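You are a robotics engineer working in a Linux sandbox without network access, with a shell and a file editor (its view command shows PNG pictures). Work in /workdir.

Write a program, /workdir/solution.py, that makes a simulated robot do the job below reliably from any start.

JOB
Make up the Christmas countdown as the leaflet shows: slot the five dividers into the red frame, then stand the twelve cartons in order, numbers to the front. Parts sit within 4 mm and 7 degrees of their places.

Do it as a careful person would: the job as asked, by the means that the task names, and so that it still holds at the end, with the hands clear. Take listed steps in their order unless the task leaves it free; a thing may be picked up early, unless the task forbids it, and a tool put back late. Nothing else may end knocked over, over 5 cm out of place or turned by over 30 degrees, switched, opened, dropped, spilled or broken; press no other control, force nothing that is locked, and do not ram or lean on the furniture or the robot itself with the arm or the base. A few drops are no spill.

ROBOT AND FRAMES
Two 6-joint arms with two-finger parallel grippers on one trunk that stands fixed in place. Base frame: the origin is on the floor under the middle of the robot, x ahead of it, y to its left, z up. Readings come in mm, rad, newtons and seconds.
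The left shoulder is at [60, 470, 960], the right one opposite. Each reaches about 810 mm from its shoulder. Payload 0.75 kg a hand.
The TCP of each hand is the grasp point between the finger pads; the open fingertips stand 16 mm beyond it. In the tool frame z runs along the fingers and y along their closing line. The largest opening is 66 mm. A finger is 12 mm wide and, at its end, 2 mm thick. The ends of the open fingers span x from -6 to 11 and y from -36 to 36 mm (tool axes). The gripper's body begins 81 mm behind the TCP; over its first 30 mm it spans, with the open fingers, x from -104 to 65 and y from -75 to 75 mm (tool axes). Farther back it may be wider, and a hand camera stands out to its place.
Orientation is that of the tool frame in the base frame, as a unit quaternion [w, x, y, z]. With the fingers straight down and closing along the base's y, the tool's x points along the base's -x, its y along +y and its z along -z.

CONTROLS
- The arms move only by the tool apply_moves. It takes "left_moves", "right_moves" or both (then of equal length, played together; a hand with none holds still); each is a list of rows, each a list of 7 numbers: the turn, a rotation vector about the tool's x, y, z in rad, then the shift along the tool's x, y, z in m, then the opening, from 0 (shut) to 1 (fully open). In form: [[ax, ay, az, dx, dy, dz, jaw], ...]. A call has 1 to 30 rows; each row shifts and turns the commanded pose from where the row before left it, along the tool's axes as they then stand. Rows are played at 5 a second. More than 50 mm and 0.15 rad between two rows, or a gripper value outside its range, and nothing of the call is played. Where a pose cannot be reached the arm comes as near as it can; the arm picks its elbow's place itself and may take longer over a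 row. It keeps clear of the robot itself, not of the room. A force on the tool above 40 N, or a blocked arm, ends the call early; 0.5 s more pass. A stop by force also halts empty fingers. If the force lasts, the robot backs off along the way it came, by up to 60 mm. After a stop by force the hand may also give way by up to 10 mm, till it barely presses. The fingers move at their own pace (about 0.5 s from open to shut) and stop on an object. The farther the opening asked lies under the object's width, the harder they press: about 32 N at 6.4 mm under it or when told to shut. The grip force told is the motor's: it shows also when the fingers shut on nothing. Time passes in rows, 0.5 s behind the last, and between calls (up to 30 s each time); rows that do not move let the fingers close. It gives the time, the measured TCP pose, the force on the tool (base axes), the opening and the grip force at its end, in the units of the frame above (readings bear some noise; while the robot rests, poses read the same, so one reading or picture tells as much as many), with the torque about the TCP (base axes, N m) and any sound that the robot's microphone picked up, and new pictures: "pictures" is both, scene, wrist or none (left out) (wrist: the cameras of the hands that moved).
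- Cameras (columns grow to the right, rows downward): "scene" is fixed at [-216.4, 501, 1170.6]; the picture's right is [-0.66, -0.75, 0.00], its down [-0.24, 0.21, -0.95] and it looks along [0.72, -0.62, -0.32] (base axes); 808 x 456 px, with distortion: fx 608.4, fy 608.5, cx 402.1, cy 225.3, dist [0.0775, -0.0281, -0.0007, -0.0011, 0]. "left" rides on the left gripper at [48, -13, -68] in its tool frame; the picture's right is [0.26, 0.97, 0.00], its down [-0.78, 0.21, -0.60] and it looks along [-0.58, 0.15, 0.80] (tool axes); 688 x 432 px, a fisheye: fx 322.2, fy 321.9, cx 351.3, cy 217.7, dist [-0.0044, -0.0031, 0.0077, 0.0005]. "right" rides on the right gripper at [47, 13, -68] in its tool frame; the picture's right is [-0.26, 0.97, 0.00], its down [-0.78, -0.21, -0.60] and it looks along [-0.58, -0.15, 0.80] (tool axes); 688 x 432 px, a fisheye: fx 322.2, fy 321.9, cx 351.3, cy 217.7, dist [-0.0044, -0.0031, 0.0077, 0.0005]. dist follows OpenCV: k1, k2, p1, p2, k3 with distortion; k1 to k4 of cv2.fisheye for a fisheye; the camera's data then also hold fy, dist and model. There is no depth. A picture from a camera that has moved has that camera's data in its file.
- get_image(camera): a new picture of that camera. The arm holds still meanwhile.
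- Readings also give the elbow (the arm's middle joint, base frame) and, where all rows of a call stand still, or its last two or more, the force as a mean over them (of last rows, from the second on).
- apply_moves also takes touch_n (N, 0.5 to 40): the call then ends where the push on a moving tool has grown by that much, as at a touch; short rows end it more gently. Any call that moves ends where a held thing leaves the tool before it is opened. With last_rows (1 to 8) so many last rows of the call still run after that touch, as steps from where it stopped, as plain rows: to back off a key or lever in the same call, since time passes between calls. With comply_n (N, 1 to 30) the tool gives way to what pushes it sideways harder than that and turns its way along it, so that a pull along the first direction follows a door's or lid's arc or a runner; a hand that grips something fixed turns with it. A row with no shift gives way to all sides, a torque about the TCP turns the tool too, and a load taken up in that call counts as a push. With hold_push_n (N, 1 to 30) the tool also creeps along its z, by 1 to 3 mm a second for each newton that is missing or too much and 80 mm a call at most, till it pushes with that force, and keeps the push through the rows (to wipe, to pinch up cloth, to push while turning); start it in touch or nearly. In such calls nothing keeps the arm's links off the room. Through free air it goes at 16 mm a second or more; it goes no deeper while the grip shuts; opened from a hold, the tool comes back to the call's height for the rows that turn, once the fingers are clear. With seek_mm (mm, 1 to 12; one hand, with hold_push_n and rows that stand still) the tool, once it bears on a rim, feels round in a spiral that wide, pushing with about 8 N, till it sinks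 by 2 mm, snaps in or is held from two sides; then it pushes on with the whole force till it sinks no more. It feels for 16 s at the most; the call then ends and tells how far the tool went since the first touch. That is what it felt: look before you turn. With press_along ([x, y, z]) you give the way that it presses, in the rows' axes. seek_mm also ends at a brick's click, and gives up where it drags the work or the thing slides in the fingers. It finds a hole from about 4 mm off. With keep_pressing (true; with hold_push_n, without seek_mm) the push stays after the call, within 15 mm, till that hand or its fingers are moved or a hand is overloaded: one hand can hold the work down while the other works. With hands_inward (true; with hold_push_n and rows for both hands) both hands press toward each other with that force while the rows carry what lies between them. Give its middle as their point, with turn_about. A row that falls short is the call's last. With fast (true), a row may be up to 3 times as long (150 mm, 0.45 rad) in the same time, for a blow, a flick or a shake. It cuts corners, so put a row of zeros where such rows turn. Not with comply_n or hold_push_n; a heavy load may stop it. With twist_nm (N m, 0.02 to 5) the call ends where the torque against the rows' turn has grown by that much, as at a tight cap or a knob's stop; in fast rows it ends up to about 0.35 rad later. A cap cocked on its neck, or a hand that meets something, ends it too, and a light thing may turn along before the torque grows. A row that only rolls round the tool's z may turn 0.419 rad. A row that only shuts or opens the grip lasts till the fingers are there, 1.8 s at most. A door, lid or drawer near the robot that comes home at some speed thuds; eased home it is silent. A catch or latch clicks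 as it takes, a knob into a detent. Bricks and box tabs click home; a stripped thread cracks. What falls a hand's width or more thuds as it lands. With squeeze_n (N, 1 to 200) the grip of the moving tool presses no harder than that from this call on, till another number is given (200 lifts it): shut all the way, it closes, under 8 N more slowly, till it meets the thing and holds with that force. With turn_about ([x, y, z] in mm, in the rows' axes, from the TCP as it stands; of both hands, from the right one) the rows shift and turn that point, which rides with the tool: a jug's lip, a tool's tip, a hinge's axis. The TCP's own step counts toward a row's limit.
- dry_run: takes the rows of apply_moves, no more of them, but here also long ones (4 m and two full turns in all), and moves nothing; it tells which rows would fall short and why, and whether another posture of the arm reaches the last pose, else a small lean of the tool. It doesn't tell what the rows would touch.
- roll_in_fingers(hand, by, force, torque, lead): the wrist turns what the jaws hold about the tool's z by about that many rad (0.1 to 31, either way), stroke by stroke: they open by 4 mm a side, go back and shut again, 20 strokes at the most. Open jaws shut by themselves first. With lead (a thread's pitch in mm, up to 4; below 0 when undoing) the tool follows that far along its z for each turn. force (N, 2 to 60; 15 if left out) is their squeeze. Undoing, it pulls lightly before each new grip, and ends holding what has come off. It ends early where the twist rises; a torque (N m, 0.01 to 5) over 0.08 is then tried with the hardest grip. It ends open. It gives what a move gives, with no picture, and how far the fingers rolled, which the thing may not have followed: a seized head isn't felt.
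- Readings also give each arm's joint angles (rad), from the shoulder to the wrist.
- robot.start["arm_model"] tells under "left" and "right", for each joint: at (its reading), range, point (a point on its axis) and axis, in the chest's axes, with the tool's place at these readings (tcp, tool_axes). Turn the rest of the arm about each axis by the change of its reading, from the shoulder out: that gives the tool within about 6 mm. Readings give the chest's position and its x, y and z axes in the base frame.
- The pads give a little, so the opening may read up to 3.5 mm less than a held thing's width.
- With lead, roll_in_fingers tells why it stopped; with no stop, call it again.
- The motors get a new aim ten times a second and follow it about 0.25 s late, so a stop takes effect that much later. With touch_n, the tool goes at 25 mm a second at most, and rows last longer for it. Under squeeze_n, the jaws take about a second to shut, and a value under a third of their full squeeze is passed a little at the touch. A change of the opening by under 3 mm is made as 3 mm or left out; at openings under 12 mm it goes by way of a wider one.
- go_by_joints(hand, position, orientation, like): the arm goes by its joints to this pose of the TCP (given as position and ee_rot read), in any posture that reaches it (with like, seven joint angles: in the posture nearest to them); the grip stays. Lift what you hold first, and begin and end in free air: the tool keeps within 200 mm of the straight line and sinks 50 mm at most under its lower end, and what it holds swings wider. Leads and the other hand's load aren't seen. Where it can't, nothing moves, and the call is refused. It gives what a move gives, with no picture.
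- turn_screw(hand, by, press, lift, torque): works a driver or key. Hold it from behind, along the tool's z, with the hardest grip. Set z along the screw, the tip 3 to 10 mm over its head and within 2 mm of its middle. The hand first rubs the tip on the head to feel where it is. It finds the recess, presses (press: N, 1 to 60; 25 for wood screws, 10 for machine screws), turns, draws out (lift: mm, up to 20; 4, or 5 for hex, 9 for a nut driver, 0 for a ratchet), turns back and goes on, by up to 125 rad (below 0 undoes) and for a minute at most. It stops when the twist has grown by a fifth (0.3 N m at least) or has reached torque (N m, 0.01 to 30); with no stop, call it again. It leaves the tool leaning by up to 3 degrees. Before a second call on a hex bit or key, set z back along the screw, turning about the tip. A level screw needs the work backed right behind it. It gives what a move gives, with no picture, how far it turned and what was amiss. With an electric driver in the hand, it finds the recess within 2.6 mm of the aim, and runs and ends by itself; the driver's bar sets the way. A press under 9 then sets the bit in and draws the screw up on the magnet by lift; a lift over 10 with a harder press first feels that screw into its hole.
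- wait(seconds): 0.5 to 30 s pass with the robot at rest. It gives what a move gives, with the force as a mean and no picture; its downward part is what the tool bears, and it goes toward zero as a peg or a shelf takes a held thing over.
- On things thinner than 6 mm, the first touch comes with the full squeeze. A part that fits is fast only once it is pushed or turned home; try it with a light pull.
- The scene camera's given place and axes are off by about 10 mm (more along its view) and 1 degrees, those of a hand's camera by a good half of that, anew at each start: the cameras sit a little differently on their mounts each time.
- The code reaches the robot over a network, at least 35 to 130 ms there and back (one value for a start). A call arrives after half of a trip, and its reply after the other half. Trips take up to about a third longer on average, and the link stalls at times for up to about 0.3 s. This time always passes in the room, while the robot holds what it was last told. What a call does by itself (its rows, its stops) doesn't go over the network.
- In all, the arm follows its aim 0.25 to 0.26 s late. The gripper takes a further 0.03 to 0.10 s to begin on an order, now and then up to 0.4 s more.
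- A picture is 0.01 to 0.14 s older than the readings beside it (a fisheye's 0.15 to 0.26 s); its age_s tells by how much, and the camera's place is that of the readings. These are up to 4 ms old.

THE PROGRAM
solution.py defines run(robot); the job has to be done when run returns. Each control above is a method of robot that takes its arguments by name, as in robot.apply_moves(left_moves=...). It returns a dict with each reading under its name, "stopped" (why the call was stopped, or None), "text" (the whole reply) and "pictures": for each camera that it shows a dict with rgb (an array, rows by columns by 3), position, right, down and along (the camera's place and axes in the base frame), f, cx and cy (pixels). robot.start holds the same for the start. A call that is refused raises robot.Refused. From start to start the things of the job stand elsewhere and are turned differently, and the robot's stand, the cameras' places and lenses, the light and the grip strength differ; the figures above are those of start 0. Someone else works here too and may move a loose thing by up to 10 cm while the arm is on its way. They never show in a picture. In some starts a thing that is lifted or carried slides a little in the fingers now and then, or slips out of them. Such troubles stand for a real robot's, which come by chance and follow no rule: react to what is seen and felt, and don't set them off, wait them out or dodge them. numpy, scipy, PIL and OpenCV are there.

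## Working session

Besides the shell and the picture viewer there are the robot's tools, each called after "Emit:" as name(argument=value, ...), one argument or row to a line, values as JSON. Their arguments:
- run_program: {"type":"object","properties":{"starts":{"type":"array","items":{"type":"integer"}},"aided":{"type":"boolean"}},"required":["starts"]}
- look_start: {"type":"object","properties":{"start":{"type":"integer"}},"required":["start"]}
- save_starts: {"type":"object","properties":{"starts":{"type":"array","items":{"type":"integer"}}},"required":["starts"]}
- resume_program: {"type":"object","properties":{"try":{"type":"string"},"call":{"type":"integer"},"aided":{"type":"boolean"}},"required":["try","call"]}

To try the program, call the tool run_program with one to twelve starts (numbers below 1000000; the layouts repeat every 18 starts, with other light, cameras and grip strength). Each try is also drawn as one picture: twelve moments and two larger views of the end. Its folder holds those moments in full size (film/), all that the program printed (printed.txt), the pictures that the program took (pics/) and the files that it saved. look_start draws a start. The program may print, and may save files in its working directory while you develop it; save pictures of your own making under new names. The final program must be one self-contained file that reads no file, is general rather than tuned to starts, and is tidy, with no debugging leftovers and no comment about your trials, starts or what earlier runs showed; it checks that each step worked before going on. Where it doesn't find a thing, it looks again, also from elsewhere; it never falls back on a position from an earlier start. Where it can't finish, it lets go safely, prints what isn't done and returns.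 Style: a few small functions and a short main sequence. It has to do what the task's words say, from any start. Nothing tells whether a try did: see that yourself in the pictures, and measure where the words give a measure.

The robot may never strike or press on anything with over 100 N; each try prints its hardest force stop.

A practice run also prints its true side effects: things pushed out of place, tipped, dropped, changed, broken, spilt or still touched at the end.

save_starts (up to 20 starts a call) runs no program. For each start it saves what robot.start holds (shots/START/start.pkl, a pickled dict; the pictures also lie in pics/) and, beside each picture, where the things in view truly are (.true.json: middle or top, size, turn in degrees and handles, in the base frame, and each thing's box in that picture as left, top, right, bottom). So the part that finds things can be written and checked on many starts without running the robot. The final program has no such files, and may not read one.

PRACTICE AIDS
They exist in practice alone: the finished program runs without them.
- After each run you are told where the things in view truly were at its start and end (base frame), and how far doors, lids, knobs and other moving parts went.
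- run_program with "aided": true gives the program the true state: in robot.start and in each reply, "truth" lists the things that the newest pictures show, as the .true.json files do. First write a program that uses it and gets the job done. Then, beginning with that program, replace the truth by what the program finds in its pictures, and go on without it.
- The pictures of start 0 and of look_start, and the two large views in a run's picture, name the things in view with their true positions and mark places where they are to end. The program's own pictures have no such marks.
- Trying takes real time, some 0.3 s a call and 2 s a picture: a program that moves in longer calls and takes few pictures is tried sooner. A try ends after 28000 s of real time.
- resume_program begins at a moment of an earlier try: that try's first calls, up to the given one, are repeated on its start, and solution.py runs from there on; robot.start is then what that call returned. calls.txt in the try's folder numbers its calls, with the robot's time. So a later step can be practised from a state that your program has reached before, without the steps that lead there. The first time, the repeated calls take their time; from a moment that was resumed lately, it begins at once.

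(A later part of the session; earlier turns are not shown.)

```bash
cd /workdir; wc -l dev/main.py; sed -n 1,420p dev/main.py
```

```text
990 dev/main.py
"""Make up the Christmas countdown: five dividers into the red frame, then twelve cartons in order.

Poses are 4x4 matrices in millimetres. The kit's axes have their origin on the mat under the middle
of the frame, x away from the robot and z up. Everything is found by fitting edge models to the
pictures of the hand cameras; the frame is the landmark by which the arms are calibrated.
"""
import collections
import functools
import itertools

import cv2
import numpy as np
from numpy.linalg import inv, norm, solve
from scipy.ndimage import gaussian_filter1d
from scipy.optimize import linear_sum_assignment
from scipy.spatial import ConvexHull, cKDTree
from scipy.spatial.transform import Rotation

RANDOM = np.random.default_rng(0)


# ---------------------------------------------------------------- poses

def pose(turn=(0, 0, 0), shift=(0, 0, 0)):
    matrix = np.eye(4)
    matrix[:3, :3] = cv2.Rodrigues(np.array(turn, float))[0]
    matrix[:3, 3] = shift
    return matrix


def step(change):
    """The pose made by a rotation vector and a shift."""
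    return pose(change[:3], change[3:])


def gap(start, end):
    """The rotation vector and shift from one pose to another, in the first one's axes."""
    between = inv(start) @ end
    return np.r_[cv2.Rodrigues(between[:3, :3])[0].ravel(), between[:3, 3]]


def carry(place, points):
    return np.asarray(points) @ place[:3, :3].T + place[:3, 3]


def standing(x, y, z=0, yaw=0):
    return pose((0, 0, np.radians(yaw)), (x, y, z))


def raised(place, height):
    return pose(shift=(0, 0, height)) @ place


def spread(tilt, yaw, across, up):
    """A pose's covariance, from its standard deviations in degrees and millimetres."""
    return np.diag(np.r_[np.radians([tilt, tilt, yaw]), across, across, up] ** 2)


def about(point, doubt):
    """A pose's covariance whose turns are about a point, as one about the origin."""
    lever = np.eye(6)
    lever[3:, :3] = np.cross(np.eye(3), point)
    return lever @ doubt @ lever.T


def slopes(function, at):
    """The derivative of a vector function."""
    here = function(at)
    return np.transpose([(function(at + change) - here) / 1e-4 for change in 1e-4 * np.eye(len(at))])


DOWN, HALF_TURN = pose((0, np.pi, 0)), standing(0, 0, 0, 180)


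# ---------------------------------------------------------------- shapes

class Shape:
    """Points along a body's edges and the convex lumps that it fills. A solid is two matching loops."""

    def __init__(self, solids, lines=(), spacing=2.5):
        self.lumps = [np.vstack(solid) for solid in solids]
        self.planes = [np.unique(ConvexHull(lump).equations.round(5), axis=0) for lump in self.lumps]
        lines = list(lines)
        for first, second in solids:
            lines += [*ring(first), *ring(second), *zip(first, second)]
        points, ways = [], []
        for start, end in np.array(lines, float):
            count = max(1, int(norm(end - start) / spacing))
            points += [start + (end - start) * (k + .5) / count for k in range(count)]
            ways += [(end - start) / norm(end - start)] * count
        self.points, self.ways = np.array(points), np.array(ways)

    def blocks(self, place, margin):
        """The planes that bound the lumps when the body is at this place."""
        return [(planes - (0, 0, 0, margin)) @ inv(place) for planes in self.planes]


def ring(loop):
    return zip(loop, np.roll(loop, 1, axis=0))


def loop_at(x, outline):
    return np.array([(x, y, z) for y, z in outline], float)


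def plate(outline, half=1.5):
    return loop_at(-half, outline), loop_at(half, outline)


def box(x, y, z):
    return [loop_at(side, [(y[0], z[0]), (y[0], z[1]), (y[1], z[1]), (y[1], z[0])]) for side in x]


def crosswise(solid):
    return [loop[:, [1, 0, 2]] for loop in solid]


def notches(places, rim, root, flare=1.6):
    side = np.array([(1.9 + flare, rim), (1.9, rim + 2.7 * np.sign(root - rim)), (1.9, root)])
    return [corner + (place, 0) for place in places for corner in [*side * (-1, 1), *side[::-1]]]


def frame_shape():
    def walls(half, away, places):
        def outline(end, floor):
            return [(-end, floor), (-end, 29), *notches(places, 29, 16), (end, 29), (end, floor)]
        return [(loop_at(side * away, outline(half, 0)), loop_at(side * (away - 3.1), outline(half - 3.1, 3)))
                for side in (-1, 1)]
    corners = np.array([(-1, -1, 1), (-1, 1, 1), (1, 1, 1), (1, -1, 1)])
    floor = corners * (64.6, 85.6, 0), corners * (61.5, 82.5, 3)
    return Shape([*walls(85.6, 64.6, (-42, 0, 42)), *map(crosswise, walls(64.6, 85.6, (-21, 21))), floor])


def divider_shape(half, upper, lower):
    end = np.array([(half, 26), (half, 13.2), (half - 8.2, 13.2), (half - 8.2, 2), (half - 10.2, 0)])
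    bottom = notches(lower, 0, 13.2, flare=.5)[::-1]
    return Shape([plate([*notches(upper, 26, 12.5), *end, *bottom, *end[::-1] * (-1, 1)])])


def on_roof(side, down, along):
    """Points on one face of a carton's roof, by their distance from the ridge and from the middle."""
    return np.c_[side * (1.5 + .7625 * down), along, 46 - .647 * down]


def carton_shape():
    body = plate([(1.5, 46), (18, 32), (18, 0), (-18, 0), (-18, 32), (-1.5, 46)], 18)
    turns = np.linspace(0, 2 * np.pi, 24, endpoint=False)
    discs = [line for side in (-1, 1) for line in ring(on_roof(side, 11 + 10.7 * np.cos(turns), 10.7 * np.sin(turns)))]
    return Shape([crosswise(body), box((-1.5, 1.5), (-18, 18), (46, 58))], discs)


@functools.cache
def hand_shape(width):
    """The fingers at an opening, the gripper's body and the two camera housings, in the tool's axes."""
    tip = np.array([(-.6, 0, 16), (9.3, 0, 16), (9.3, 2, 16), (-.6, 2, 16)])
    root = np.array([(-26, 7, -53), (21.5, 5.5, -40), (20.8, 27.3, -42), (-20, 27, -42)])
    finger = [(tip, root), box((-26, 28.5), (6, 28), (-90, -44))]
    fingers = [[(loop + (0, width / 2, 0)) * (1, side, 1) for loop in solid] for solid in finger for side in (-1, 1)]
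    body = [box((-36, 36), (-78, 78), (-110, -72)), box((46, 68), (-28, 28), (-100, -74)),
            box((-116, -60), (-32, 32), (-138, -86))]
    return Shape(fingers + body, spacing=5)


def finger_edges(width):
    """The sharp edges of the fingers, by which a camera learns where it sits."""
    lines = np.array([[(-.6, 0, 16), (-19.5, 5.2, -35.8)], [(-.6, 0, 16), (9.3, 0, 16)],
                      [(9.2, 2.1, 16), (17.9, 21, -27.5)]]) + (0, width / 2, 0)
    return Shape([], [*lines, *lines * (1, -1, 1)], spacing=1.5)


FRAME, CARTON = frame_shape(), carton_shape()
LONG, SHORT = divider_shape(90, (-42, 0, 42), ()), divider_shape(69, (), (-21, 21))
FRAME_HULL = Shape([box((-64.6, 64.6), (-85.6, 85.6), (0, 29))])
STAND = Shape([box((-9.6, -2), (-18, 18), (0, 8.4)), box((2, 9.6), (-18, 18), (0, 8.4))])
FINGERTIP = np.array([4.3, 0, 16])
RIM, FLOOR, FRAME_AREA = 29, 3, 23000


# ---------------------------------------------------------------- fitting shapes to a picture

# The share of a shape's edges that a picture bears out, its pose, and that pose's covariance.
Fit = collections.namedtuple("Fit", "quality place doubt")


class View:
    """A fisheye picture with the camera's pose in the kit's axes and the fingers that block it."""

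    def __init__(self, picture, camera, fingers):
        self.image = cv2.GaussianBlur(picture["rgb"].astype(np.float32), (0, 0), .6)
        self.focal = np.array([picture["f"], picture["fy"]])
        self.centre = np.array([picture["cx"], picture["cy"]])
        self.lens = np.r_[picture["dist"][::-1], 1]
        self.camera, self.fingers = camera, fingers
        self.grain = 6 * np.median(((self.image[::5, 152:-150] - self.image[::5, 150:-152]) ** 2).sum(2)) + 10

    def pixels(self, points):
        radius = np.hypot(points[..., :1], points[..., 1:2]) + 1e-9
        angle = np.minimum(np.arctan2(radius, points[..., 2:]), 1.5)
        return points[..., :2] * (angle * np.polyval(self.lens, angle ** 2) / radius) * self.focal + self.centre

    def rays(self, pixels):
        """Directions through pixels, without the lens's slight distortion."""
        flat = (pixels - self.centre) / self.focal
        angle = norm(flat, axis=-1, keepdims=True)
        return np.concatenate([flat * np.sinc(angle / np.pi), np.cos(angle)], axis=-1)

    def inside(self, pixels):
        size = np.array(self.image.shape[1::-1])
        return ((pixels > 3) & (pixels < size - 4)).all(-1) & (norm(pixels - size / 2, axis=-1) < 335)

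    def colours(self, pixels, blend=cv2.INTER_CUBIC):
        return cv2.remap(self.image, pixels.astype(np.float32), None, blend, borderMode=cv2.BORDER_REPLICATE)

    def clear(self):
        """A coarse mask of the pixels that show the table's side of the fingers."""
        rows, columns = self.image.shape[:2]
        pixels = np.stack(np.meshgrid(np.arange(0, columns, 4), np.arange(0, rows, 4)), -1)
        blocked = hidden(200 * self.rays(pixels).reshape(-1, 3), self.fingers).reshape(pixels.shape[:2])
        return cv2.erode((self.inside(pixels) & ~blocked).astype(np.float32), np.ones((3, 3)))


def hidden(points, blocks):
    """Which points, in a camera's axes, lie behind one of the convex blocks."""
    behind = np.zeros(len(points), bool)
    for planes in blocks:
        rate = planes[:, :3] @ points.T + 1e-9
        crossing = -planes[:, 3:] / rate
        behind |= np.where(rate < 0, crossing, 0).max(0) < np.where(rate < 0, 1, crossing).min(0)
    return behind


def visible_edges(view, shape, place, blocks):
    """Pixels and normals of a shape's visible edges, and how a change of its pose moves them."""
    points = carry(place, shape.points)
    pixels = view.pixels(points)
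    slope = np.stack([100 * (view.pixels(points + .01 * axis) - pixels) for axis in place[:3, :3].T], -1)
    along = np.einsum("nij,nj->ni", slope, shape.ways)
    length = norm(along, axis=1)
    keep = np.flatnonzero(view.inside(pixels) & (length * norm(points, axis=1) > .35 * view.focal[0]))
    keep = keep[~hidden(points[keep], blocks + shape.blocks(place, -.25))]
    normals = along[keep, ::-1] * (1, -1) / length[keep, None]
    pull = np.einsum("ni,nij->nj", normals, slope[keep])
    return pixels[keep], normals, np.c_[np.cross(shape.points[keep], pull), pull]


def contrast(view, pixels, normals, offsets):
    """The relative change of colour across each edge point, at offsets along its normal."""
    offsets = np.r_[2 * offsets[0] - offsets[1], offsets, 2 * offsets[-1] - offsets[-2]]
    spots = pixels[:, None] + offsets[:, None] * normals[:, None]
    along = normals[:, None, ::-1] * (1, -1)
    colour = sum(view.colours(spots + k * along) for k in (-1, 0, 1)) / 3
    change = norm(colour[:, 2:] - colour[:, :-2], axis=2) / (offsets[2] - offsets[0])
    return change / (colour[:, 1:-1].mean(2) + 25)


def search(score, doubt, rounds, tries):
    """The best of random tries that close in on the highest score(tries, round)."""
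    best = np.zeros(len(doubt))
    for number in range(rounds):
        batch = RANDOM.multivariate_normal(best, doubt, tries)
        top = batch[np.argsort(-score(batch, number))[:30]]
        best, doubt = top[:5].mean(0), 1.3 * np.cov(top.T)
    return best


def scatter(effect, doubt):
    """By how many pixels a pose's doubt moves the edges."""
    return np.sqrt(((effect @ doubt) * effect).sum() / (len(effect) + 1))


def narrowed(effect, doubt, pixels):
    """A pose's doubt once its edges are known to lie within so many pixels."""
    return inv(inv(doubt) + 6 * effect.T @ effect / ((len(effect) + 1) * pixels ** 2))


def rough_fit(view, shape, place, doubt, blocks):
    """Move a shape, within its doubt, to where its edges lie on the most contrast."""
    for _ in range(3):
        pixels, normals, effect = visible_edges(view, shape, place, blocks)
        reach = int(min(40, 2.5 * scatter(effect, doubt)))
        if reach < 3 or len(pixels) < 20:
            break
        some = RANDOM.permutation(len(pixels))[:350]
        strength = contrast(view, pixels[some], normals[some], np.arange(-reach - 3., reach + 4))
        strength = strength ** 2 / (strength ** 2 + .06 ** 2)
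        strength -= gaussian_filter1d(strength, 6)
        strength[:, [0, -1]] = 0
        blurs, rows = np.geomspace(max(1, reach / 9), .7, 5), np.arange(len(some))

        def score(batch, number):
            columns = np.rint(batch @ effect[some].T + reach + 3).astype(int).clip(0, 2 * reach + 6)
            return gaussian_filter1d(strength, blurs[number])[rows, columns].mean(1)

        place, doubt = place @ step(search(score, doubt, 5, 60 * reach + 200)), narrowed(effect, doubt, reach / 8)
    return place


def red_patch(view):
    """Rays through the clear part of a view, and which of them meet its largest red patch."""
    hue, saturation, _ = cv2.split(cv2.cvtColor(view.image[::4, ::4], cv2.COLOR_RGB2HSV))
    red = (abs((hue + 190) % 360 - 180) < 22) & (saturation > .45) & (view.clear > 0)
    _, labels, stats, _ = cv2.connectedComponentsWithStats(red.astype(np.uint8))
    largest = labels == np.r_[0, stats[1:, cv2.CC_STAT_AREA]].argmax()
    return view.rays(4 * np.argwhere(view.clear > 0)[::3, ::-1]), (largest & red)[view.clear > 0][::3]


def colour_fit(view, place, doubt):
    """Move the frame, within its doubt, till its outline covers the red patch."""
    rays, patch = red_patch(view)

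    def score(batch, _):
        return np.array([(hidden(2000 * rays, FRAME_HULL.blocks(place @ step(change), 0)) == patch).mean()
                         - 1e-4 * change @ solve(doubt, change) for change in batch])

    return place @ step(search(score, doubt, 9, 250))


def nearest_edges(view, pixels, normals, reach):
    """How far along its normal each point finds an edge, and how clear that edge is."""
    offsets = np.arange(-reach - .5, reach + .6, .5)
    strength = contrast(view, pixels, normals, offsets)
    before, middle, after = strength[:, :-2], strength[:, 1:-1], strength[:, 2:]
    merit = (middle > before) * (middle >= after) * np.sqrt(middle) * np.exp(-1.4 * (offsets[1:-1] / reach) ** 2)
    best = np.arange(len(pixels)), merit.argmax(1)
    between = .25 * (before - after)[best] / np.minimum((before - 2 * middle + after)[best], -1e-9)
    found = merit[best] > 0
    return np.where(found, offsets[best[1] + 1] + between, reach), found * np.minimum(middle[best] / .1, 1)


def crowded(pixels, normals):
    """Which edge points have a parallel edge too close by to be told apart."""
    pairs = cKDTree(pixels).query_pairs(6, output_type="ndarray")
    first, second = pairs.T
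    apart = abs(((pixels[first] - pixels[second]) * normals[first]).sum(1))
    parallel = abs((normals[first] * normals[second]).sum(1)) > .9
    return np.isin(np.arange(len(pixels)), pairs[parallel & (apart > .5) & (apart < 3)])


def agreement(view, pixels, normals):
    """From 0 to 1, how plainly the picture has an edge of the right direction at each point."""
    across, along = (((view.colours((pixels + way)[None]) - view.colours((pixels - way)[None]))[0] ** 2).sum(1)
                     for way in (normals, normals[:, ::-1] * (1, -1)))
    return ((across - 2 * along) / (across + along + view.grain)).clip(0)


def fine_fit(view, shape, place, guess, doubt, blocks):
    """Settle a roughly placed shape on the nearest edges."""
    for reach in (3, 2, 1.5):
        pixels, normals, effect = visible_edges(view, shape, place, blocks)
        if len(pixels) < 20:
            return Fit(0, guess, doubt)
        offsets, clarity = nearest_edges(view, pixels, normals, reach)
        plain = np.where(crowded(pixels, normals), .15, 1)
        trust = clarity * plain * min(1, 300 / len(pixels))
        change, moved = np.zeros(6), gap(guess, place)
        for _ in range(5):
            weighted = effect.T * trust / (1 + (3 * (offsets - effect @ change) / reach) ** 2)
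            left = inv(weighted @ effect + inv(doubt))
            change = left @ (weighted @ offsets - solve(doubt, moved))
        place = place @ step(change)
    met = agreement(view, pixels + normals * offsets[:, None], normals) * (abs(offsets - effect @ change) < .8)
    ways = effect[:, 3:] / norm(effect[:, 3:], axis=1, keepdims=True)
    weighted = ways.T * plain
    quality = np.trace(solve(weighted @ ways + np.eye(3), weighted * met @ ways)) / 3
    DEV["drawn"] = DEV.get("drawn", {}); DEV["drawn"][quality] = ((pixels + normals * (effect @ change)[:, None]).astype(np.float32), met.astype(np.float16)), met @ plain / (plain.sum() + 5)  #dev
    return Fit(quality, place, left)


def fit(view, shape, guess, doubt, blocks):
    """Fit a shape's pose in the camera's axes: the best of up to three tries."""
    fits, effect = [], visible_edges(view, shape, guess, blocks)[2]
    for _ in range(3):
        place, left = guess, doubt
        if shape is FRAME and scatter(effect, doubt) > 4:
            place, left = colour_fit(view, guess, doubt), narrowed(effect, doubt, 3)
        fits.append(fine_fit(view, shape, rough_fit(view, shape, place, left, blocks), guess, doubt, blocks))
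        if fits[-1].quality > .6 or scatter(effect, doubt) < 1.2:
            break
    record(view, fits)  #dev
    return max(fits, key=lambda found: found.quality)


# ---------------------------------------------------------------- finding things

CELL = 2
GROUND = np.stack(np.meshgrid(np.arange(-300, 180, CELL), np.arange(-470, 470, CELL), 0, indexing="ij"),
                  -1)[:, :, 0].astype(np.float32)


def level_edges(views, height):
    """Where the views agree on a level edge at this height: complex numbers of twice its direction."""
    total, weights = 0, .02
    for view in views:
        points = carry(inv(view.camera).astype(np.float32), GROUND + np.float32([0, 0, height]))
        pixels = view.pixels(points).astype(np.float32)
        weight = cv2.remap(view.clear, pixels / 4, None, cv2.INTER_NEAREST) * (200 / norm(points, axis=2)) ** 4
        colour = np.log(view.colours(pixels, cv2.INTER_LINEAR) + 25)
        way = cv2.Sobel(colour, -1, 1, 0) - 1j * cv2.Sobel(colour, -1, 0, 1)
        total = total + weight * (way ** 2).sum(2) / ((abs(way) ** 2).sum(2) + .3)
        weights = weights + weight
    edges = (total / weights).astype(np.complex64)
    return cv2.GaussianBlur(edges.real, (0, 0), .7) + 1j * cv2.GaussianBlur(edges.imag, (0, 0), .7)


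def likely_places(edges_at, shape, count):
    """The poses on the mat at which a shape's level edges find the most support, the best first."""
    level = np.flatnonzero(abs(shape.ways[:, 2]) < .01)
    level = level[::len(level) // 60]
    yaws = np.arange(-90, 90, 2 if shape is not CARTON else 10)
    best, best_yaw = np.full(GROUND.shape[:2], -1.), np.zeros(GROUND.shape[:2])
    for yaw in yaws:
        turn, support = standing(0, 0, 0, yaw), 0
        for (x, y, z), way in zip(carry(turn, shape.points[level]), carry(turn, shape.ways[level])):
            agreement = (edges_at(round(z)) * complex(way[0], -way[1]) ** 2).real
            support = support + np.roll(agreement, (-round(x / CELL), -round(y / CELL)), (0, 1))
        best_yaw[support > best] = yaw
        best = np.maximum(best, support)
    best[(abs(GROUND[..., :2]) < (75, 96)).all(2)] = -1
    for _ in range(count):
```

```bash
cd /workdir; sed -n 420,1000p dev/main.py
```

```text
    for _ in range(count):
        top = np.unravel_index(best.argmax(), best.shape)
        place = standing(*GROUND[top], best_yaw[top])
        place_score = best[top] / len(level)  #dev
        DEV["support"] = place_score  #dev
        yield place
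        best[(abs(carry(inv(place), GROUND)[..., :2]) < (24, 6 + shape.points[:, 1].max())).all(2)] = -1


def paint(view, place, blocks):
    """The colour of a carton's roof as a logarithm of its share of the white disc's, or None."""
    side = np.sign(inv(place)[0, 3] + 1e-9)
    turns = np.linspace(0, 2 * np.pi, 20, endpoint=False)
    disc = on_roof(side, 11 + 8.7 * np.cos(turns), 8.7 * np.sin(turns))
    roof = on_roof(side, np.repeat([4, 8, 12, 16, 19], 2), np.tile([-14.5, 14.5], 5))
    samples = []
    for points in carry(place, disc), carry(place, roof):
        pixels = view.pixels(points)
        seen = view.inside(pixels) & ~hidden(points, blocks)
        if seen.mean() < .4:
            return None
        samples.append(view.colours(pixels[None, seen])[0].clip(1))
    return np.log(np.median(samples[1], axis=0) / np.percentile(samples[0], 70, axis=0))


# The leaflet's cartons 1 to 12 and the colours of their roofs, as paint() gives them.
PAINTS = {"red": (-.3, -1.6, -1.4), "cream": (-.05, -.12, -.35), "green": (-1.3, -.6, -1.1), "pink": (-.1, -.6, -.4),
          "teal": (-1.6, -.5, -.5), "gold": (-.2, -.45, -1.3), "white": (0, 0, 0), "blue": (-1.5, -1.1, -.45),
          "orange": (-.1, -.75, -1.6), "purple": (-.9, -1.4, -.5), "brown": (-.7, -1.1, -1.5), "grey": (-.6, -.55, -.5)}


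# ---------------------------------------------------------------- the arms

LINKS = [(2, (0, 0, 0)), (1, (0, 0, 0)), (1, (59.5, 0, 300)), (2, (0, 0, 300)), (1, (0, 0, 0)), (2, (0, 0, 0))]
UPPER_ARM, ELBOW_SET, FOREARM, HAND = np.hypot(59.5, 300), np.arctan2(59.5, 300), 300, 200
REACH, SHOULDER_END = 599, 1.19
JOINT_RANGE = np.array([(-2.5, -1.2, .3, -1.8, .3, -2.95), (2.5, 1.4, 2.9, 1.8, 2.15, 2.95)])
MOUNTS = {"left": pose((-.5438, -.4181, 1.2638), (47.5, -12.9, -68.4)),
          "right": pose((-.4478, -.5825, 1.7594), (47.8, 12.7, -67.1))}
SHOULDER = np.eye(6)[1]
FRICTION = np.array([1.5, 13, 7.3, 3.5, 3, 3.5]) / 1000
# An arm's errors: the base's pose, the joints' offsets and gains, the camera's mount and a local rest.
ERROR_SPREAD = np.r_[.01, .01, .1, 30, 30, 30, [.03] * 5, .05, .003, .02, .02, .02, .02, .003,
                     [.015] * 3, [6] * 3, [.002] * 3, [.6] * 3]


def forward(joints):
    """The tool's pose in the shoulder's axes."""
    place = np.eye(4)
    for angle, (axis, offset) in zip(joints, LINKS):
        place = place @ pose(np.eye(3)[axis] * angle, offset)
    return place @ pose(shift=(0, 0, HAND))


def backward(tool):
    """The joint angles, elbow up, that bring the tool as near as they can to a pose."""
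    wrist = carry(tool, (0, 0, -HAND))
    bend = np.arccos(min(1, (wrist @ wrist - UPPER_ARM ** 2 - FOREARM ** 2) / (2 * UPPER_ARM * FOREARM)))
    waist = np.arctan2(wrist[1], wrist[0])
    slant = np.arctan2(norm(wrist[:2]), wrist[2]) - np.arctan2(FOREARM * np.sin(bend), UPPER_ARM + FOREARM * np.cos(bend))
    rest = (pose((0, 0, waist)) @ pose((0, slant + bend, 0))).T @ tool
    return np.array([waist, slant - ELBOW_SET, bend + ELBOW_SET, np.arctan2(rest[1, 2], rest[0, 2]),
                     np.arccos(rest[2, 2]), np.arctan2(rest[2, 1], -rest[2, 0])])


class Interrupted(Exception):
    """Something is not as it was believed to be."""


class Arm:
    """One arm: what its readings mean in the kit's axes, and moves that make up for its joints' friction."""

    def __init__(self, robot, side):
        self.robot, self.side, self.sign = robot, side, 1 if side == "left" else -1
        self.shoulder = pose(shift=np.add(robot.start["chest position"], (60, 470 * self.sign, 0)))
        self.base = self.shoulder
        self.errors, self.doubt = np.zeros(len(ERROR_SPREAD)), np.diag(ERROR_SPREAD ** 2)
        self.fingers, self.finger_doubt = inv(MOUNTS[side]), spread(.4, .4, 5, 6)
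        self.leads, self.ways, self.opening = np.outer([-1, 1], FRICTION), np.zeros(6), 66
        home = pose(shift=(240, 0, 70)) @ DOWN
        self.home = self.command = self.seen_at = backward(home)
        home = self.shoulder @ home
        self.read(robot.go_by_joints(hand=side, position=home[:3, 3].tolist(), like=robot.start[side + "_joint angles"],
                                     orientation=np.roll(Rotation.from_matrix(home[:3, :3]).as_quat(), 1).tolist()))

    def read(self, reply):
        turn = Rotation.from_quat(np.roll(reply[self.side + "_ee_rot"], -1)).as_rotvec()
        self.joints = backward(inv(self.shoulder) @ pose(turn, reply[self.side + "_position"]))
        self.width = reply[self.side + "_width"]

    def camera(self, joints=None, errors=None):
        """The hand camera's true pose at these joint readings."""
        joints = self.joints if joints is None else joints
        base, offsets, gains, mount, rest = (self.errors if errors is None else errors).reshape(5, 6)
        true = joints + offsets + gains * (joints - (0, .5, 1.4, 0, 1, 0))
        return step(base) @ self.base @ forward(true) @ MOUNTS[self.side] @ step(mount + rest)

    def tool(self, joints=None):
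        return self.camera(joints) @ self.fingers

    def reach(self, tool, pivot=None):
        """Joints for a true tool pose, tilted about the pivot as far as the arm's length demands."""
        pivot = tool[:3, 3] if pivot is None else pivot
        base, error = step(self.errors[:6]) @ self.base, np.eye(4)
        for _ in range(4):
            wrist = carry(tool @ inv(error), (0, 0, -HAND))
            out = wrist - base[:3, 3]
            under = max(0, np.arccos(out @ base[:3, 2] / norm(out)) - SHOULDER_END - ELBOW_SET)
            excess = norm(out) - min(REACH, (UPPER_ARM + FOREARM) * np.cos(under))
            if excess > 0:
                axis = np.cross(out / norm(out), wrist - pivot) * (1, 1, 0)
                tool = pose(axis / norm(axis) * min(.3, excess / norm(axis)), pivot) @ pose(shift=-pivot) @ tool
            joints = backward(inv(base) @ tool @ inv(error))
            error = inv(base @ forward(joints)) @ self.tool(joints)
        return joints

    def calibrate(self, view, blocks):
        """Correct the arm's errors by the frame in a view. Gives how well the frame was seen."""
        keep = np.r_[np.ones(24), np.full(6, np.exp(-norm(self.joints - self.seen_at) / .25))]
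        self.errors, self.seen_at = self.errors * keep, self.joints
        self.doubt = self.doubt * np.outer(keep, keep) + np.diag((1 - keep ** 2) * ERROR_SPREAD ** 2)

        def frame_from(start):
            return lambda errors: gap(start, inv(self.camera(errors=errors)))

        guess, errors = inv(self.camera()), self.errors
        effect = slopes(frame_from(guess), errors)
        for widening in (1, 9):
            doubt = widening * effect @ self.doubt @ effect.T
            quality, found, left = fit(view, FRAME, guess, doubt, blocks)
            note("frame", self.side, widening, round(quality, 2), DEV["old"], np.degrees(gap(inv(guess), inv(found))[:3]), gap(inv(guess), inv(found))[3:], "sd", np.sqrt(np.diag(doubt))[3:], np.sqrt(np.diag(left))[3:])  #dev
            if quality > .4 + .01 * widening:
                DEV.setdefault("fits", []).append(dict(side=self.side, call=DEV["calls"], joints=self.joints, found=found, info=inv(left) - inv(doubt), quality=quality, ways=self.ways.copy(), base=self.base))  #dev
                gain = widening * self.doubt @ effect.T @ inv(doubt)
                for _ in range(3):
                    errors = errors - gain @ frame_from(found)(errors)
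                self.errors, self.doubt = errors, widening * self.doubt - gain @ (doubt - left) @ gain.T
                break
        view.camera = self.camera()
        return quality

    def find_fingers(self, view):
        quality, found, left = fit(view, finger_edges(self.width), self.fingers, self.finger_doubt, [])
        note("fingers", self.side, self.width, round(quality, 2), np.degrees(gap(inv(MOUNTS[self.side]), found)[:3]), gap(inv(MOUNTS[self.side]), found)[3:], np.sqrt(np.diag(left))[3:])  #dev
        if quality > .5:
            self.fingers, self.finger_doubt = found, left + spread(.02, .02, .1, .1)
        view.fingers = self.finger_blocks()

    def finger_blocks(self):
        return hand_shape(round(self.width)).blocks(self.fingers, .8)[:4]

    def sag(self, joints):
        """How far gravity holds the joints beyond their command."""
        return np.array([0, .019 + .026 * (norm(forward(joints)[:2, 3]) / 500 - 1), .003, 0, .005, 0])

    def commands(self, path, pace):
        """Joint commands through the stops of a path; each joint is led by the lag of its direction."""
        start, commands = self.joints, [self.command]
        for end in path:
            moving = abs(end - start) > 5e-4
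            self.ways = np.where(moving, np.sign(end - start), self.ways)
            lead = np.where(self.ways > 0, self.leads[1], self.leads[0])
            first, last = (np.where(moving, joints + lead - self.sag(joints), commands[-1]) for joints in (start, end))
            for count in itertools.count(2):
                stretch = first + np.outer(.5 - .5 * np.cos(np.linspace(0, np.pi, count)), last - first)
                rows = np.array([gap(*pair) for pair in itertools.pairwise(map(forward, stretch))])
                if norm(rows[:, :3], axis=1).max() < .14 and norm(rows[:, 3:], axis=1).max() < pace:
                    break
            start, commands = end, commands + list(stretch)
        return commands

    def play(self, commands, **options):
        rows = [(gap(*pair) / (1, 1, 1, 1000, 1000, 1000)).tolist() + [self.opening / 66]
                for pair in itertools.pairwise(map(forward, commands))]
        reply = self.robot.apply_moves(**{self.side + "_moves": rows}, **options)
        self.read(reply)
        self.command = commands[-1]
        if reply["stopped"] or "out of reach" in reply["text"]:
            note("STOPPED", reply["text"])  #dev
            self.command = self.joints
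            raise Interrupted(reply["stopped"] or "a pose was out of reach")
        return reply

    def move(self, path, pace=45, picture=False):
        """Go through the joint stops of a path, and take a picture at its end if asked."""
        before = path[-2] if len(path) > 1 else self.joints
        commands = self.commands(path, pace)
        commands += commands[-1:] * (2 if picture else 1)
        while len(commands) > 31:
            self.play(commands[:31])
            commands = commands[30:]
        reply = self.play(commands, **({"pictures": "wrist"} if picture else {}))
        if len(path):
            moved = np.flatnonzero(abs(path[-1] - before) > 5e-4)
            self.leads[(self.ways[moved] > 0) * 1, moved] += .6 * (path[-1] - self.joints)[moved].clip(-.006, .006)
            note("   move", self.side, "want", 1000 * (path[-1] - before).clip(-.099, .099), "miss", 1000 * (self.joints - path[-1]), level=2)  #dev
        if picture:
            return View(reply["pictures"][self.side], self.camera(), self.finger_blocks())

    def grip(self, opening, **options):
        self.opening = opening
        self.play([self.command] * 3, **options)

    def steer(self, marks, joints, tolerance):
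        """Bring marks that ride with the camera to where these joints would, moving as few joints as will do.

        Every joint that moves stops with some scatter, so the steps leave out those that gain too little.
        A miss along the way that the shoulder alone would take the marks counts for less.
        """
        targets = carry(self.camera(joints), marks)
        way = carry(self.camera(joints + SHOULDER / 1000), marks) - targets

        def miss(joints):
            off = carry(self.camera(joints), marks) - targets
            return (off - off[:, 2:] * (way / way[:, 2:] - (0, 0, .3))).ravel()

        for _ in range(8):
            now, effect, choices = miss(self.joints), slopes(miss, self.joints), []
            note("  steer", abs(now).max().round(2), now.reshape(-1, 3).mean(0), level=2)  #dev
            if abs(now).max() < tolerance:
                break
            for used in list(itertools.product((0, 1), repeat=6))[1:]:
                part = effect * used
                change = -solve(part.T @ part + 400 * np.eye(6), part.T @ now)
                scatter = np.where(np.sign(change) == self.ways, .001, .0015) * norm(part, axis=0)
                choices.append((np.sum((now + part @ change) ** 2) + scatter @ scatter + 400 * change @ change, change))
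            self.move([self.joints + min(choices, key=lambda choice: choice[0])[1]], pace=6)


# ---------------------------------------------------------------- the table and what stands on it

class Thing:
    def __init__(self, name, shape, place=None, goal=None):
        self.name, self.shape, self.place, self.goal = name, shape, place, goal
        self.seated = False


class Relief:
    """A height map of what the hand must keep clear of."""
    CORNER = np.array([-500, -800])

    def __init__(self, things):
        self.heights = np.zeros((420, 800), np.float32)
        lumps = [carry(thing.place, lump) for thing in things for lump in thing.shape.lumps]
        for lump in sorted(lumps, key=lambda corners: corners[:, 2].max()):
            outline = cv2.convexHull(np.rint((lump[:, :2] - self.CORNER) / CELL * 16).astype(np.int32)[:, ::-1])
            cv2.fillConvexPoly(self.heights, outline, lump[:, 2].max(), shift=4)
        for drop in (0, 4, 4, 4):
            self.heights = np.maximum(self.heights, cv2.dilate(self.heights, np.ones((3, 3))) - drop)

    def clearance(self, points):
        cells = np.rint((points[:, :2] - self.CORNER) / CELL).astype(int).clip(0, np.subtract(self.heights.shape, 1))
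        return (points[:, 2] - self.heights[cells[:, 0], cells[:, 1]]).min()


def view_pose(aim, distance, yaw=0, lean=0):
    """A tool pose whose camera has a point of the table in clear view under the fingers."""
    return standing(*aim, yaw) @ pose((0, np.radians(-lean), 0)) @ DOWN @ pose(shift=(-15 + distance / 8, 0, -distance))


def pinch(shape, lean, along, depth=None):
    """The tool's pose, in a thing's axes, on its upper edge; the hand leans along that edge."""
    depth = 9 - 5 * abs(np.sin(lean)) if depth is None else depth
    tip = standing(0, along, shape.points[:, 2].max() - depth, -90)
    return tip @ pose((0, -lean, 0)) @ DOWN @ pose(shift=-FINGERTIP)


PINCHES = {shape: [(np.radians(lean), along) for lean in (-30, -15, 0, 15, 25, 35, 42, 48, 54) for along in places]
           for shape, places in [(CARTON, (-9, 0, 9)), (LONG, (-21, 21)), (SHORT, (-8, 0, 8, 40))]}
# The heights of a part's foot at which it meets the frame's rim or a notch.
GATES = {CARTON: (RIM,), LONG: (RIM, 15.8), SHORT: (RIM, 15.8)}
# A way to hold a thing: its cost, the pose taken for the thing, and the pinch.
< truncated lines 273-320 >
...   doubt = about(tip, np.diag([.08, .03, .03, .5, 2.5, 2.5]) ** 2)
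            quality, found, left = fit(view, self.held.shape, self.in_hand, doubt, self.blocks(view, self.held))
            note("in hand", round(quality, 2), DEV["old"], np.degrees(gap(self.in_hand, found)[:3]), gap(self.in_hand, found)[3:], "sd", np.degrees(np.sqrt(np.diag(left))[:3]), np.sqrt(np.diag(left))[3:])  #dev
            if quality < .2:
                keep(view)  #dev
                raise Interrupted(f"{self.held.name} is not seen in the hand")
            self.in_hand, self.held.place = found, view.camera @ found
        view.quality = arm.calibrate(view, self.blocks(view, self.frame))
        if self.held:
            self.held.place = view.camera @ self.in_hand
        keep(view)  #dev
        return view

    def see(self, view, thing, doubt, guess=None):
        """Fit a thing near its believed pose. Gives the pose found and how well it fits."""
        guess = inv(view.camera) @ (thing.place if guess is None else guess)
        quality, found, _ = fit(view, thing.shape, guess, doubt, self.blocks(view, thing))
        note("see", thing.name, round(quality, 2), np.degrees(gap(guess, found)[:3]), gap(guess, found)[3:], level=DEV["see"])  #dev
        return view.camera @ found, quality

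    def find_frame(self):
        """Look over the table for the frame, and make its rough pose the origin."""
        for y, distance, arm in itertools.product((0, 150, -150), (260, 320), self.arms):
            aim = (480, y, arm.shoulder[2, 3] - 200)
            view = arm.move([arm.reach(view_pose(aim, distance), np.array(aim))], picture=True)
            arm.find_fingers(view)
            keep(view)  #dev
            rays, patch = red_patch(view)
            if patch.sum() > 130:
                away = view.focal[0] * np.sqrt(FRAME_AREA / (48 * patch.sum()))
                arm.base = pose(shift=(0, 0, RIM / 2) - carry(view.camera, away * rays[patch].mean(0))) @ arm.shoulder
                note("frame by colour", (arm.shoulder @ inv(arm.base))[:3, 3])  #dev
                if arm.calibrate(view, view.fingers) > .45:
                    self.busy = arm
                    return
                arm.base = arm.shoulder
            arm.move([arm.home])
        raise Interrupted("the red frame was not found")

    def add_furniture(self):
        """Keep the hands off the leaflet behind the frame and off the robot's own platform."""
        leaflet = Shape([box((150 + k * 20, 330), (-330, 330), (0, 55 * (k + 1))) for k in range(5)], spacing=100)
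        platform = Shape([box((-200, 125), (-1200, 300), (-200, -125))], spacing=1000)
        left = self.arms[0]
        self.fixed += [Thing("leaflet", leaflet, np.eye(4)), Thing("platform", platform, step(left.errors[:6]) @ left.base)]

    def tour(self, arm, stops):
        """Views from a list of (aim, distance, yaw, lean), given for the left arm and mirrored for the right."""
        for (x, y), distance, yaw, lean in stops:
            aim = np.array([x, y * arm.sign, 20.])
            joints = arm.reach(view_pose(aim, distance, yaw * arm.sign, lean), aim)
            if (abs(joints - JOINT_RANGE.mean(0)) < np.ptp(JOINT_RANGE, axis=0) / 2).all():
                yield self.look(arm, self.route(arm, joints))
            else: note("skipped", x, y, distance, yaw, lean, joints)  #dev

    def calibrate(self):
        """Learn both arms' errors and the places of their fingers from views of the frame."""
        stops = [((0, 0), 230, 0, 0), ((0, 0), 160, 0, 25), ((0, 0), 170, -90, 35), ((0, 20), 150, -90, 15),
                 ((0, 0), 170, -45, 25), ((0, 20), 150, 90, -40), ((0, 0), 170, 45, -10)]
        views = []
        first = self.busy
        for arm in sorted(self.arms, key=lambda arm: arm is not first):
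            if arm is not first:
                arm.base = step(first.errors[:6]) @ first.base @ inv(first.shoulder) @ arm.shoulder
            for view, opening in zip(self.tour(arm, stops), itertools.cycle((50, 66))):
                arm.find_fingers(view)
                arm.opening = opening
                views.append(view)
            arm.opening = 66
        return views

    def survey(self, views=()):
        """Look over the whole mat and find every part that is not yet in its place."""
        stops = [((-150, 50), 190, 0, 10), ((-150, 220), 190, 0, 0), ((0, 300), 210, 0, 0), ((30, 170), 210, 0, 10),
                 ((10, 170), 200, -80, 15), ((10, 290), 200, -80, 5), ((-130, 160), 200, -80, 5)]
        views = [*views, *(view for arm in sorted(self.arms, key=lambda arm: arm is not self.busy)
                           for view in self.tour(arm, stops))]
        self.take_stock(views)

    def take_stock(self, views):
        edges_at = functools.cache(functools.partial(level_edges, views))
        loose = [part for part in self.parts if not part.seated]
        for part in loose:
            part.place = None
        for shape in (CARTON, LONG, SHORT):
            wanted = [part for part in loose if part.shape is shape]
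            places = likely_places(edges_at, shape, len(wanted) + 5) if wanted else ()
            trials = [self.examine(Thing("trial", shape, place), views) for place in places]
            found = []
            for trial in sorted(trials, key=lambda trial: -trial.quality):
                if trial.quality > .3 and len(found) < len(wanted) and not self.overlaps(trial, found):
                    found.append(trial)
            self.assign(wanted, found)

    def examine(self, trial, views):
        """Fit a supposed thing in the views that show it best, and note how well it fits and its colour."""
        nearest = sorted(views, key=lambda view: -self.sight(view, trial))[:5]
        fits = [self.see(view, trial, spread(.3, 4, 2, .7)) for view in nearest[:3]]
        trial.place = max(fits, key=lambda result: result[1])[0]
        trial.quality = np.mean([quality for _, quality in fits])
        if trial.shape is CARTON:
            colours = [paint(view, inv(view.camera) @ trial.place, self.blocks(view)) for view in nearest]
            colours = sorted((colour for colour in colours if colour is not None), key=sum)
            trial.colour = np.mean(colours[:2], axis=0) if colours else np.full(3, -.6)
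        note("candidate", gap(np.eye(4), trial.place)[3:], round(np.degrees(gap(np.eye(4), trial.place)[2])), np.array([q for _, q in fits]), trial.colour if trial.shape is CARTON else "")  #dev
        return trial

    def sight(self, view, thing):
        """How large the unhidden edges of a thing appear in a view."""
        place = inv(view.camera) @ thing.place
        return len(visible_edges(view, thing.shape, place, view.fingers)[0]) / norm(place[:3, 3])

    def overlaps(self, thing, found):
        relief = Relief([other for other in self.others() + found if other.shape is not STAND])
        return relief.clearance(carry(thing.place, thing.shape.points * (.6, .8, 1))) < -12

    def assign(self, wanted, found):
        """Give each part the found thing that suits it: cartons by colour, dividers by nearness."""
        paints = dict(zip(self.parts[5:], PAINTS.values()))
        costs = np.array([[norm(thing.colour - paints[part]) if part in paints else
                           norm(thing.place[:3, 3] - part.goal[:3, 3]) ** 2 for thing in found] for part in wanted])
        for row, column in zip(*linear_sum_assignment(costs.reshape(len(wanted), len(found)))):
            wanted[row].place = found[column].place
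            note("assigned", wanted[row].name, robot_frame(self, wanted[row].place), round(costs[row, column], 2))  #dev

    def holds(self, thing, place, twists=(0,), drop=0):
        """For each arm and pinch, the best way to hold a thing at a place, turned either way round."""
        relief = Relief(self.others(thing))

        def weigh(arm, grasp, turn):
            turned = place @ standing(0, 0, 0, turn)
            tool = raised(turned, drop) @ pinch(thing.shape, *grasp)
            joints = arm.reach(tool, carry(tool, FINGERTIP))
            reached = arm.tool(joints)
            tilt = np.degrees(norm(gap(tool, reached)[:3]))
            room = min(relief.clearance(carry(reached, hand_shape(width).points)) for width in (3, 22))
            spare = min(*(joints - JOINT_RANGE[0]), *(JOINT_RANGE[1] - joints))
            cost = tilt ** 2 + 2 * max(0, 7 - room) ** 2 + 2000 * max(0, .15 - spare) ** 2 + 8 * (grasp[0] - .3) ** 2
            cost += abs(grasp[1]) / 10 + (((turn + 90) % 180 - 90) / 6) ** 2
            return Hold(cost + 1000 * (room < 0 or spare < 0 or tilt > 16), arm, turned, grasp)

        return [min((weigh(arm, grasp, half + twist) for half in (0, 180) for twist in twists), key=lambda hold: hold.cost)
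                for arm in self.arms for grasp in PINCHES[thing.shape]]

    def plan(self, thing):
        """How to take a thing, and how to set it down: in its place, or on the way there for a new grip."""
        def transfer(starts, ends):
            return min(((start.cost + end.cost, start, end) for start, end in zip(starts, ends)), key=lambda way: way[0])

        starts = self.holds(thing, thing.place, (0, 25, -25) if thing.shape is CARTON else (0,))
        ends = self.holds(thing, thing.goal, drop=8 if thing.shape is CARTON else 0)
        ways, relief = [transfer(starts, ends)], Relief(self.others(thing))
        if thing.shape is CARTON and ways[0][0] > min(end.cost for end in ends) + 30:
            for x, y in itertools.product((-110, -180), (-110, -60, 60, 110)):
                if relief.clearance(carry(standing(x, y), CARTON.points * (1.5, 1.5, 0))) >= 0:
                    stops = self.holds(thing, standing(x, y))
                    cost, start, end = transfer(starts, stops)
                    ways.append((cost + transfer(stops, ends)[0] + 20, start, end))
        cost, start, end = min(ways, key=lambda way: way[0])
        note("plan", thing.name, start.arm.side, "lean %.0f along %d" % (np.degrees(start.pinch[0]), start.pinch[1]), "cost %.0f (%.0f + %.0f) direct %.0f" % (cost, start.cost, end.cost, ways[0][0]), "to", end.place[:3, 3], "twist %.0f" % np.degrees(norm(gap(thing.place, start.place)[:3])))  #dev
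        if cost > 1000:
            raise Interrupted(f"no way is seen to move {thing.name}")
        return start, end

    def pick(self, thing, hold):
        """Look at a thing from above, pinch it and lift it clear."""
        arm, grasp = hold.arm, inv(thing.place) @ hold.place @ pinch(thing.shape, *hold.pinch)

        def over(height):
            tool = raised(thing.place @ grasp, height)
            return arm.reach(tool, carry(tool, FINGERTIP))

        arm.opening = 66
        view = self.look(arm, self.route(arm, over(90 - carry(thing.place @ grasp, FINGERTIP)[2])))
        place, quality = self.see(view, thing, spread(.5, 4, 3, 1))
        if quality < .3:
            raise Interrupted(f"{thing.name} is not where it was")
        thing.place, arm.opening = place, 22
        arm.move([over(15)])
        tips = carry(arm.fingers, FINGERTIP + np.array([(0, 10, 0), (0, -10, 0), (0, 0, -20)]))
        arm.steer(tips, over(15), 2)
        arm.move([over(0)], pace=10)
        arm.steer(tips, over(0), 1)
        arm.grip(0)
        held = pinch(thing.shape, *hold.pinch) @ inv(grasp) @ inv(thing.place) @ arm.tool()
        _, along, height = carry(held, FINGERTIP)
        lean = np.arctan2(-held[1, 2], -held[2, 2])
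        self.held = thing
        self.in_hand = arm.fingers @ inv(pinch(thing.shape, lean, along, thing.shape.points[:, 2].max() - height))
        note("pinched", arm.width, "lean %.1f along %.1f height %.1f lateral %.1f" % (np.degrees(lean), along, height, _))  #dev
        arm.move([over(14)], pace=10)

    def put(self, hold):
        """Lower the held thing to a place, through the gates of the frame if the place is in it, and let go."""
        arm, thing, place = hold.arm, self.held, hold.place
        gates = GATES[thing.shape] if place[2, 3] else ()
        foot = thing.shape.points[thing.shape.points[:, 2] == 0].max(0) * np.array([(1, 1, 0), (-1, -1, 0), (1, -1, 0)])

        def foot_at(height):
            pivot = np.r_[place[:2, 3], max(height, (height + RIM) / 2) if gates else height]
            return arm.reach(raised(place, height - place[2, 3]) @ inv(self.in_hand) @ arm.fingers, pivot)

        def lowest(joints):
            return carry(arm.camera(joints) @ self.in_hand, thing.shape.points)[:, 2].min()

        def slid(joints, height):
            return joints + SHOULDER * (height - lowest(joints)) * .01 / (lowest(joints + .01 * SHOULDER) - lowest(joints))

        self.look(arm, self.route(arm, foot_at(75 if thing.shape is CARTON else 55)))
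        if gates:
            self.look(arm, [slid(foot_at(RIM), RIM + 8)], pace=15)
        for gate in gates:
            arm.move([slid(foot_at(gate), gate + 4)], pace=6)
            arm.steer(carry(self.in_hand, foot), slid(foot_at(gate), gate + 3), .5)
            arm.move([slid(arm.joints, gate - 6)], pace=4)
            note("gate", gate, "lowest %.1f" % lowest(arm.joints), gap(place, arm.camera() @ self.in_hand)[3:], np.degrees(gap(place, arm.camera() @ self.in_hand)[:3]))  #dev
        dip = RIM - lowest(foot_at(RIM))
        end = place[2, 3] + dip
        if thing.shape is CARTON and gates:
            end = max(end, RIM + dip - 2.2 * 18 / (dip + .1))
        arm.move([foot_at(end)], pace=6)
        note("down", end, "lowest %.1f" % lowest(arm.joints), gap(place, arm.camera() @ self.in_hand)[3:], np.degrees(gap(place, arm.camera() @ self.in_hand)[:3]))  #dev
        self.look(arm)  #dev
        note("down", end, "lowest %.1f" % lowest(arm.joints), gap(place, arm.camera() @ self.in_hand)[3:], np.degrees(gap(place, arm.camera() @ self.in_hand)[:3]))  #dev
        arm.grip(16)
        self.held, thing.place = None, place
        tool = arm.tool()
        arm.move([arm.reach(raised(tool, 14))], pace=10)
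        arm.opening = 66
        view = self.look(arm, [arm.reach(raised(tool, 95 - carry(tool, FINGERTIP)[2]))])
        thing.place, quality = self.see(view, thing, spread(2, 2, 1, 2))
        off = gap(place, thing.place)
        note("RESULT", thing.name, round(quality, 2), off[3:], np.degrees(off[:3]))  #dev
        if quality < .2:
            raise Interrupted(f"{thing.name} is not seen where it was put")
        thing.seated = bool(gates) and norm(off[3:]) < 3 and norm(off[:3]) < np.radians(5)


def run(robot):
    bench = Bench(robot)
    bench.find_frame()
    views = bench.calibrate()
    bench.add_furniture()
    bench.survey(views)
    bench.fixed += [Thing("stand", STAND, part.place) for part in bench.parts[:5] if part.place is not None]
    DEV["see"] = 1  #dev
    for part in bench.parts:
        for _ in range(4):
            if not part.seated:
                start, end = bench.plan(part)
                bench.pick(part, start)
                bench.put(end)
```

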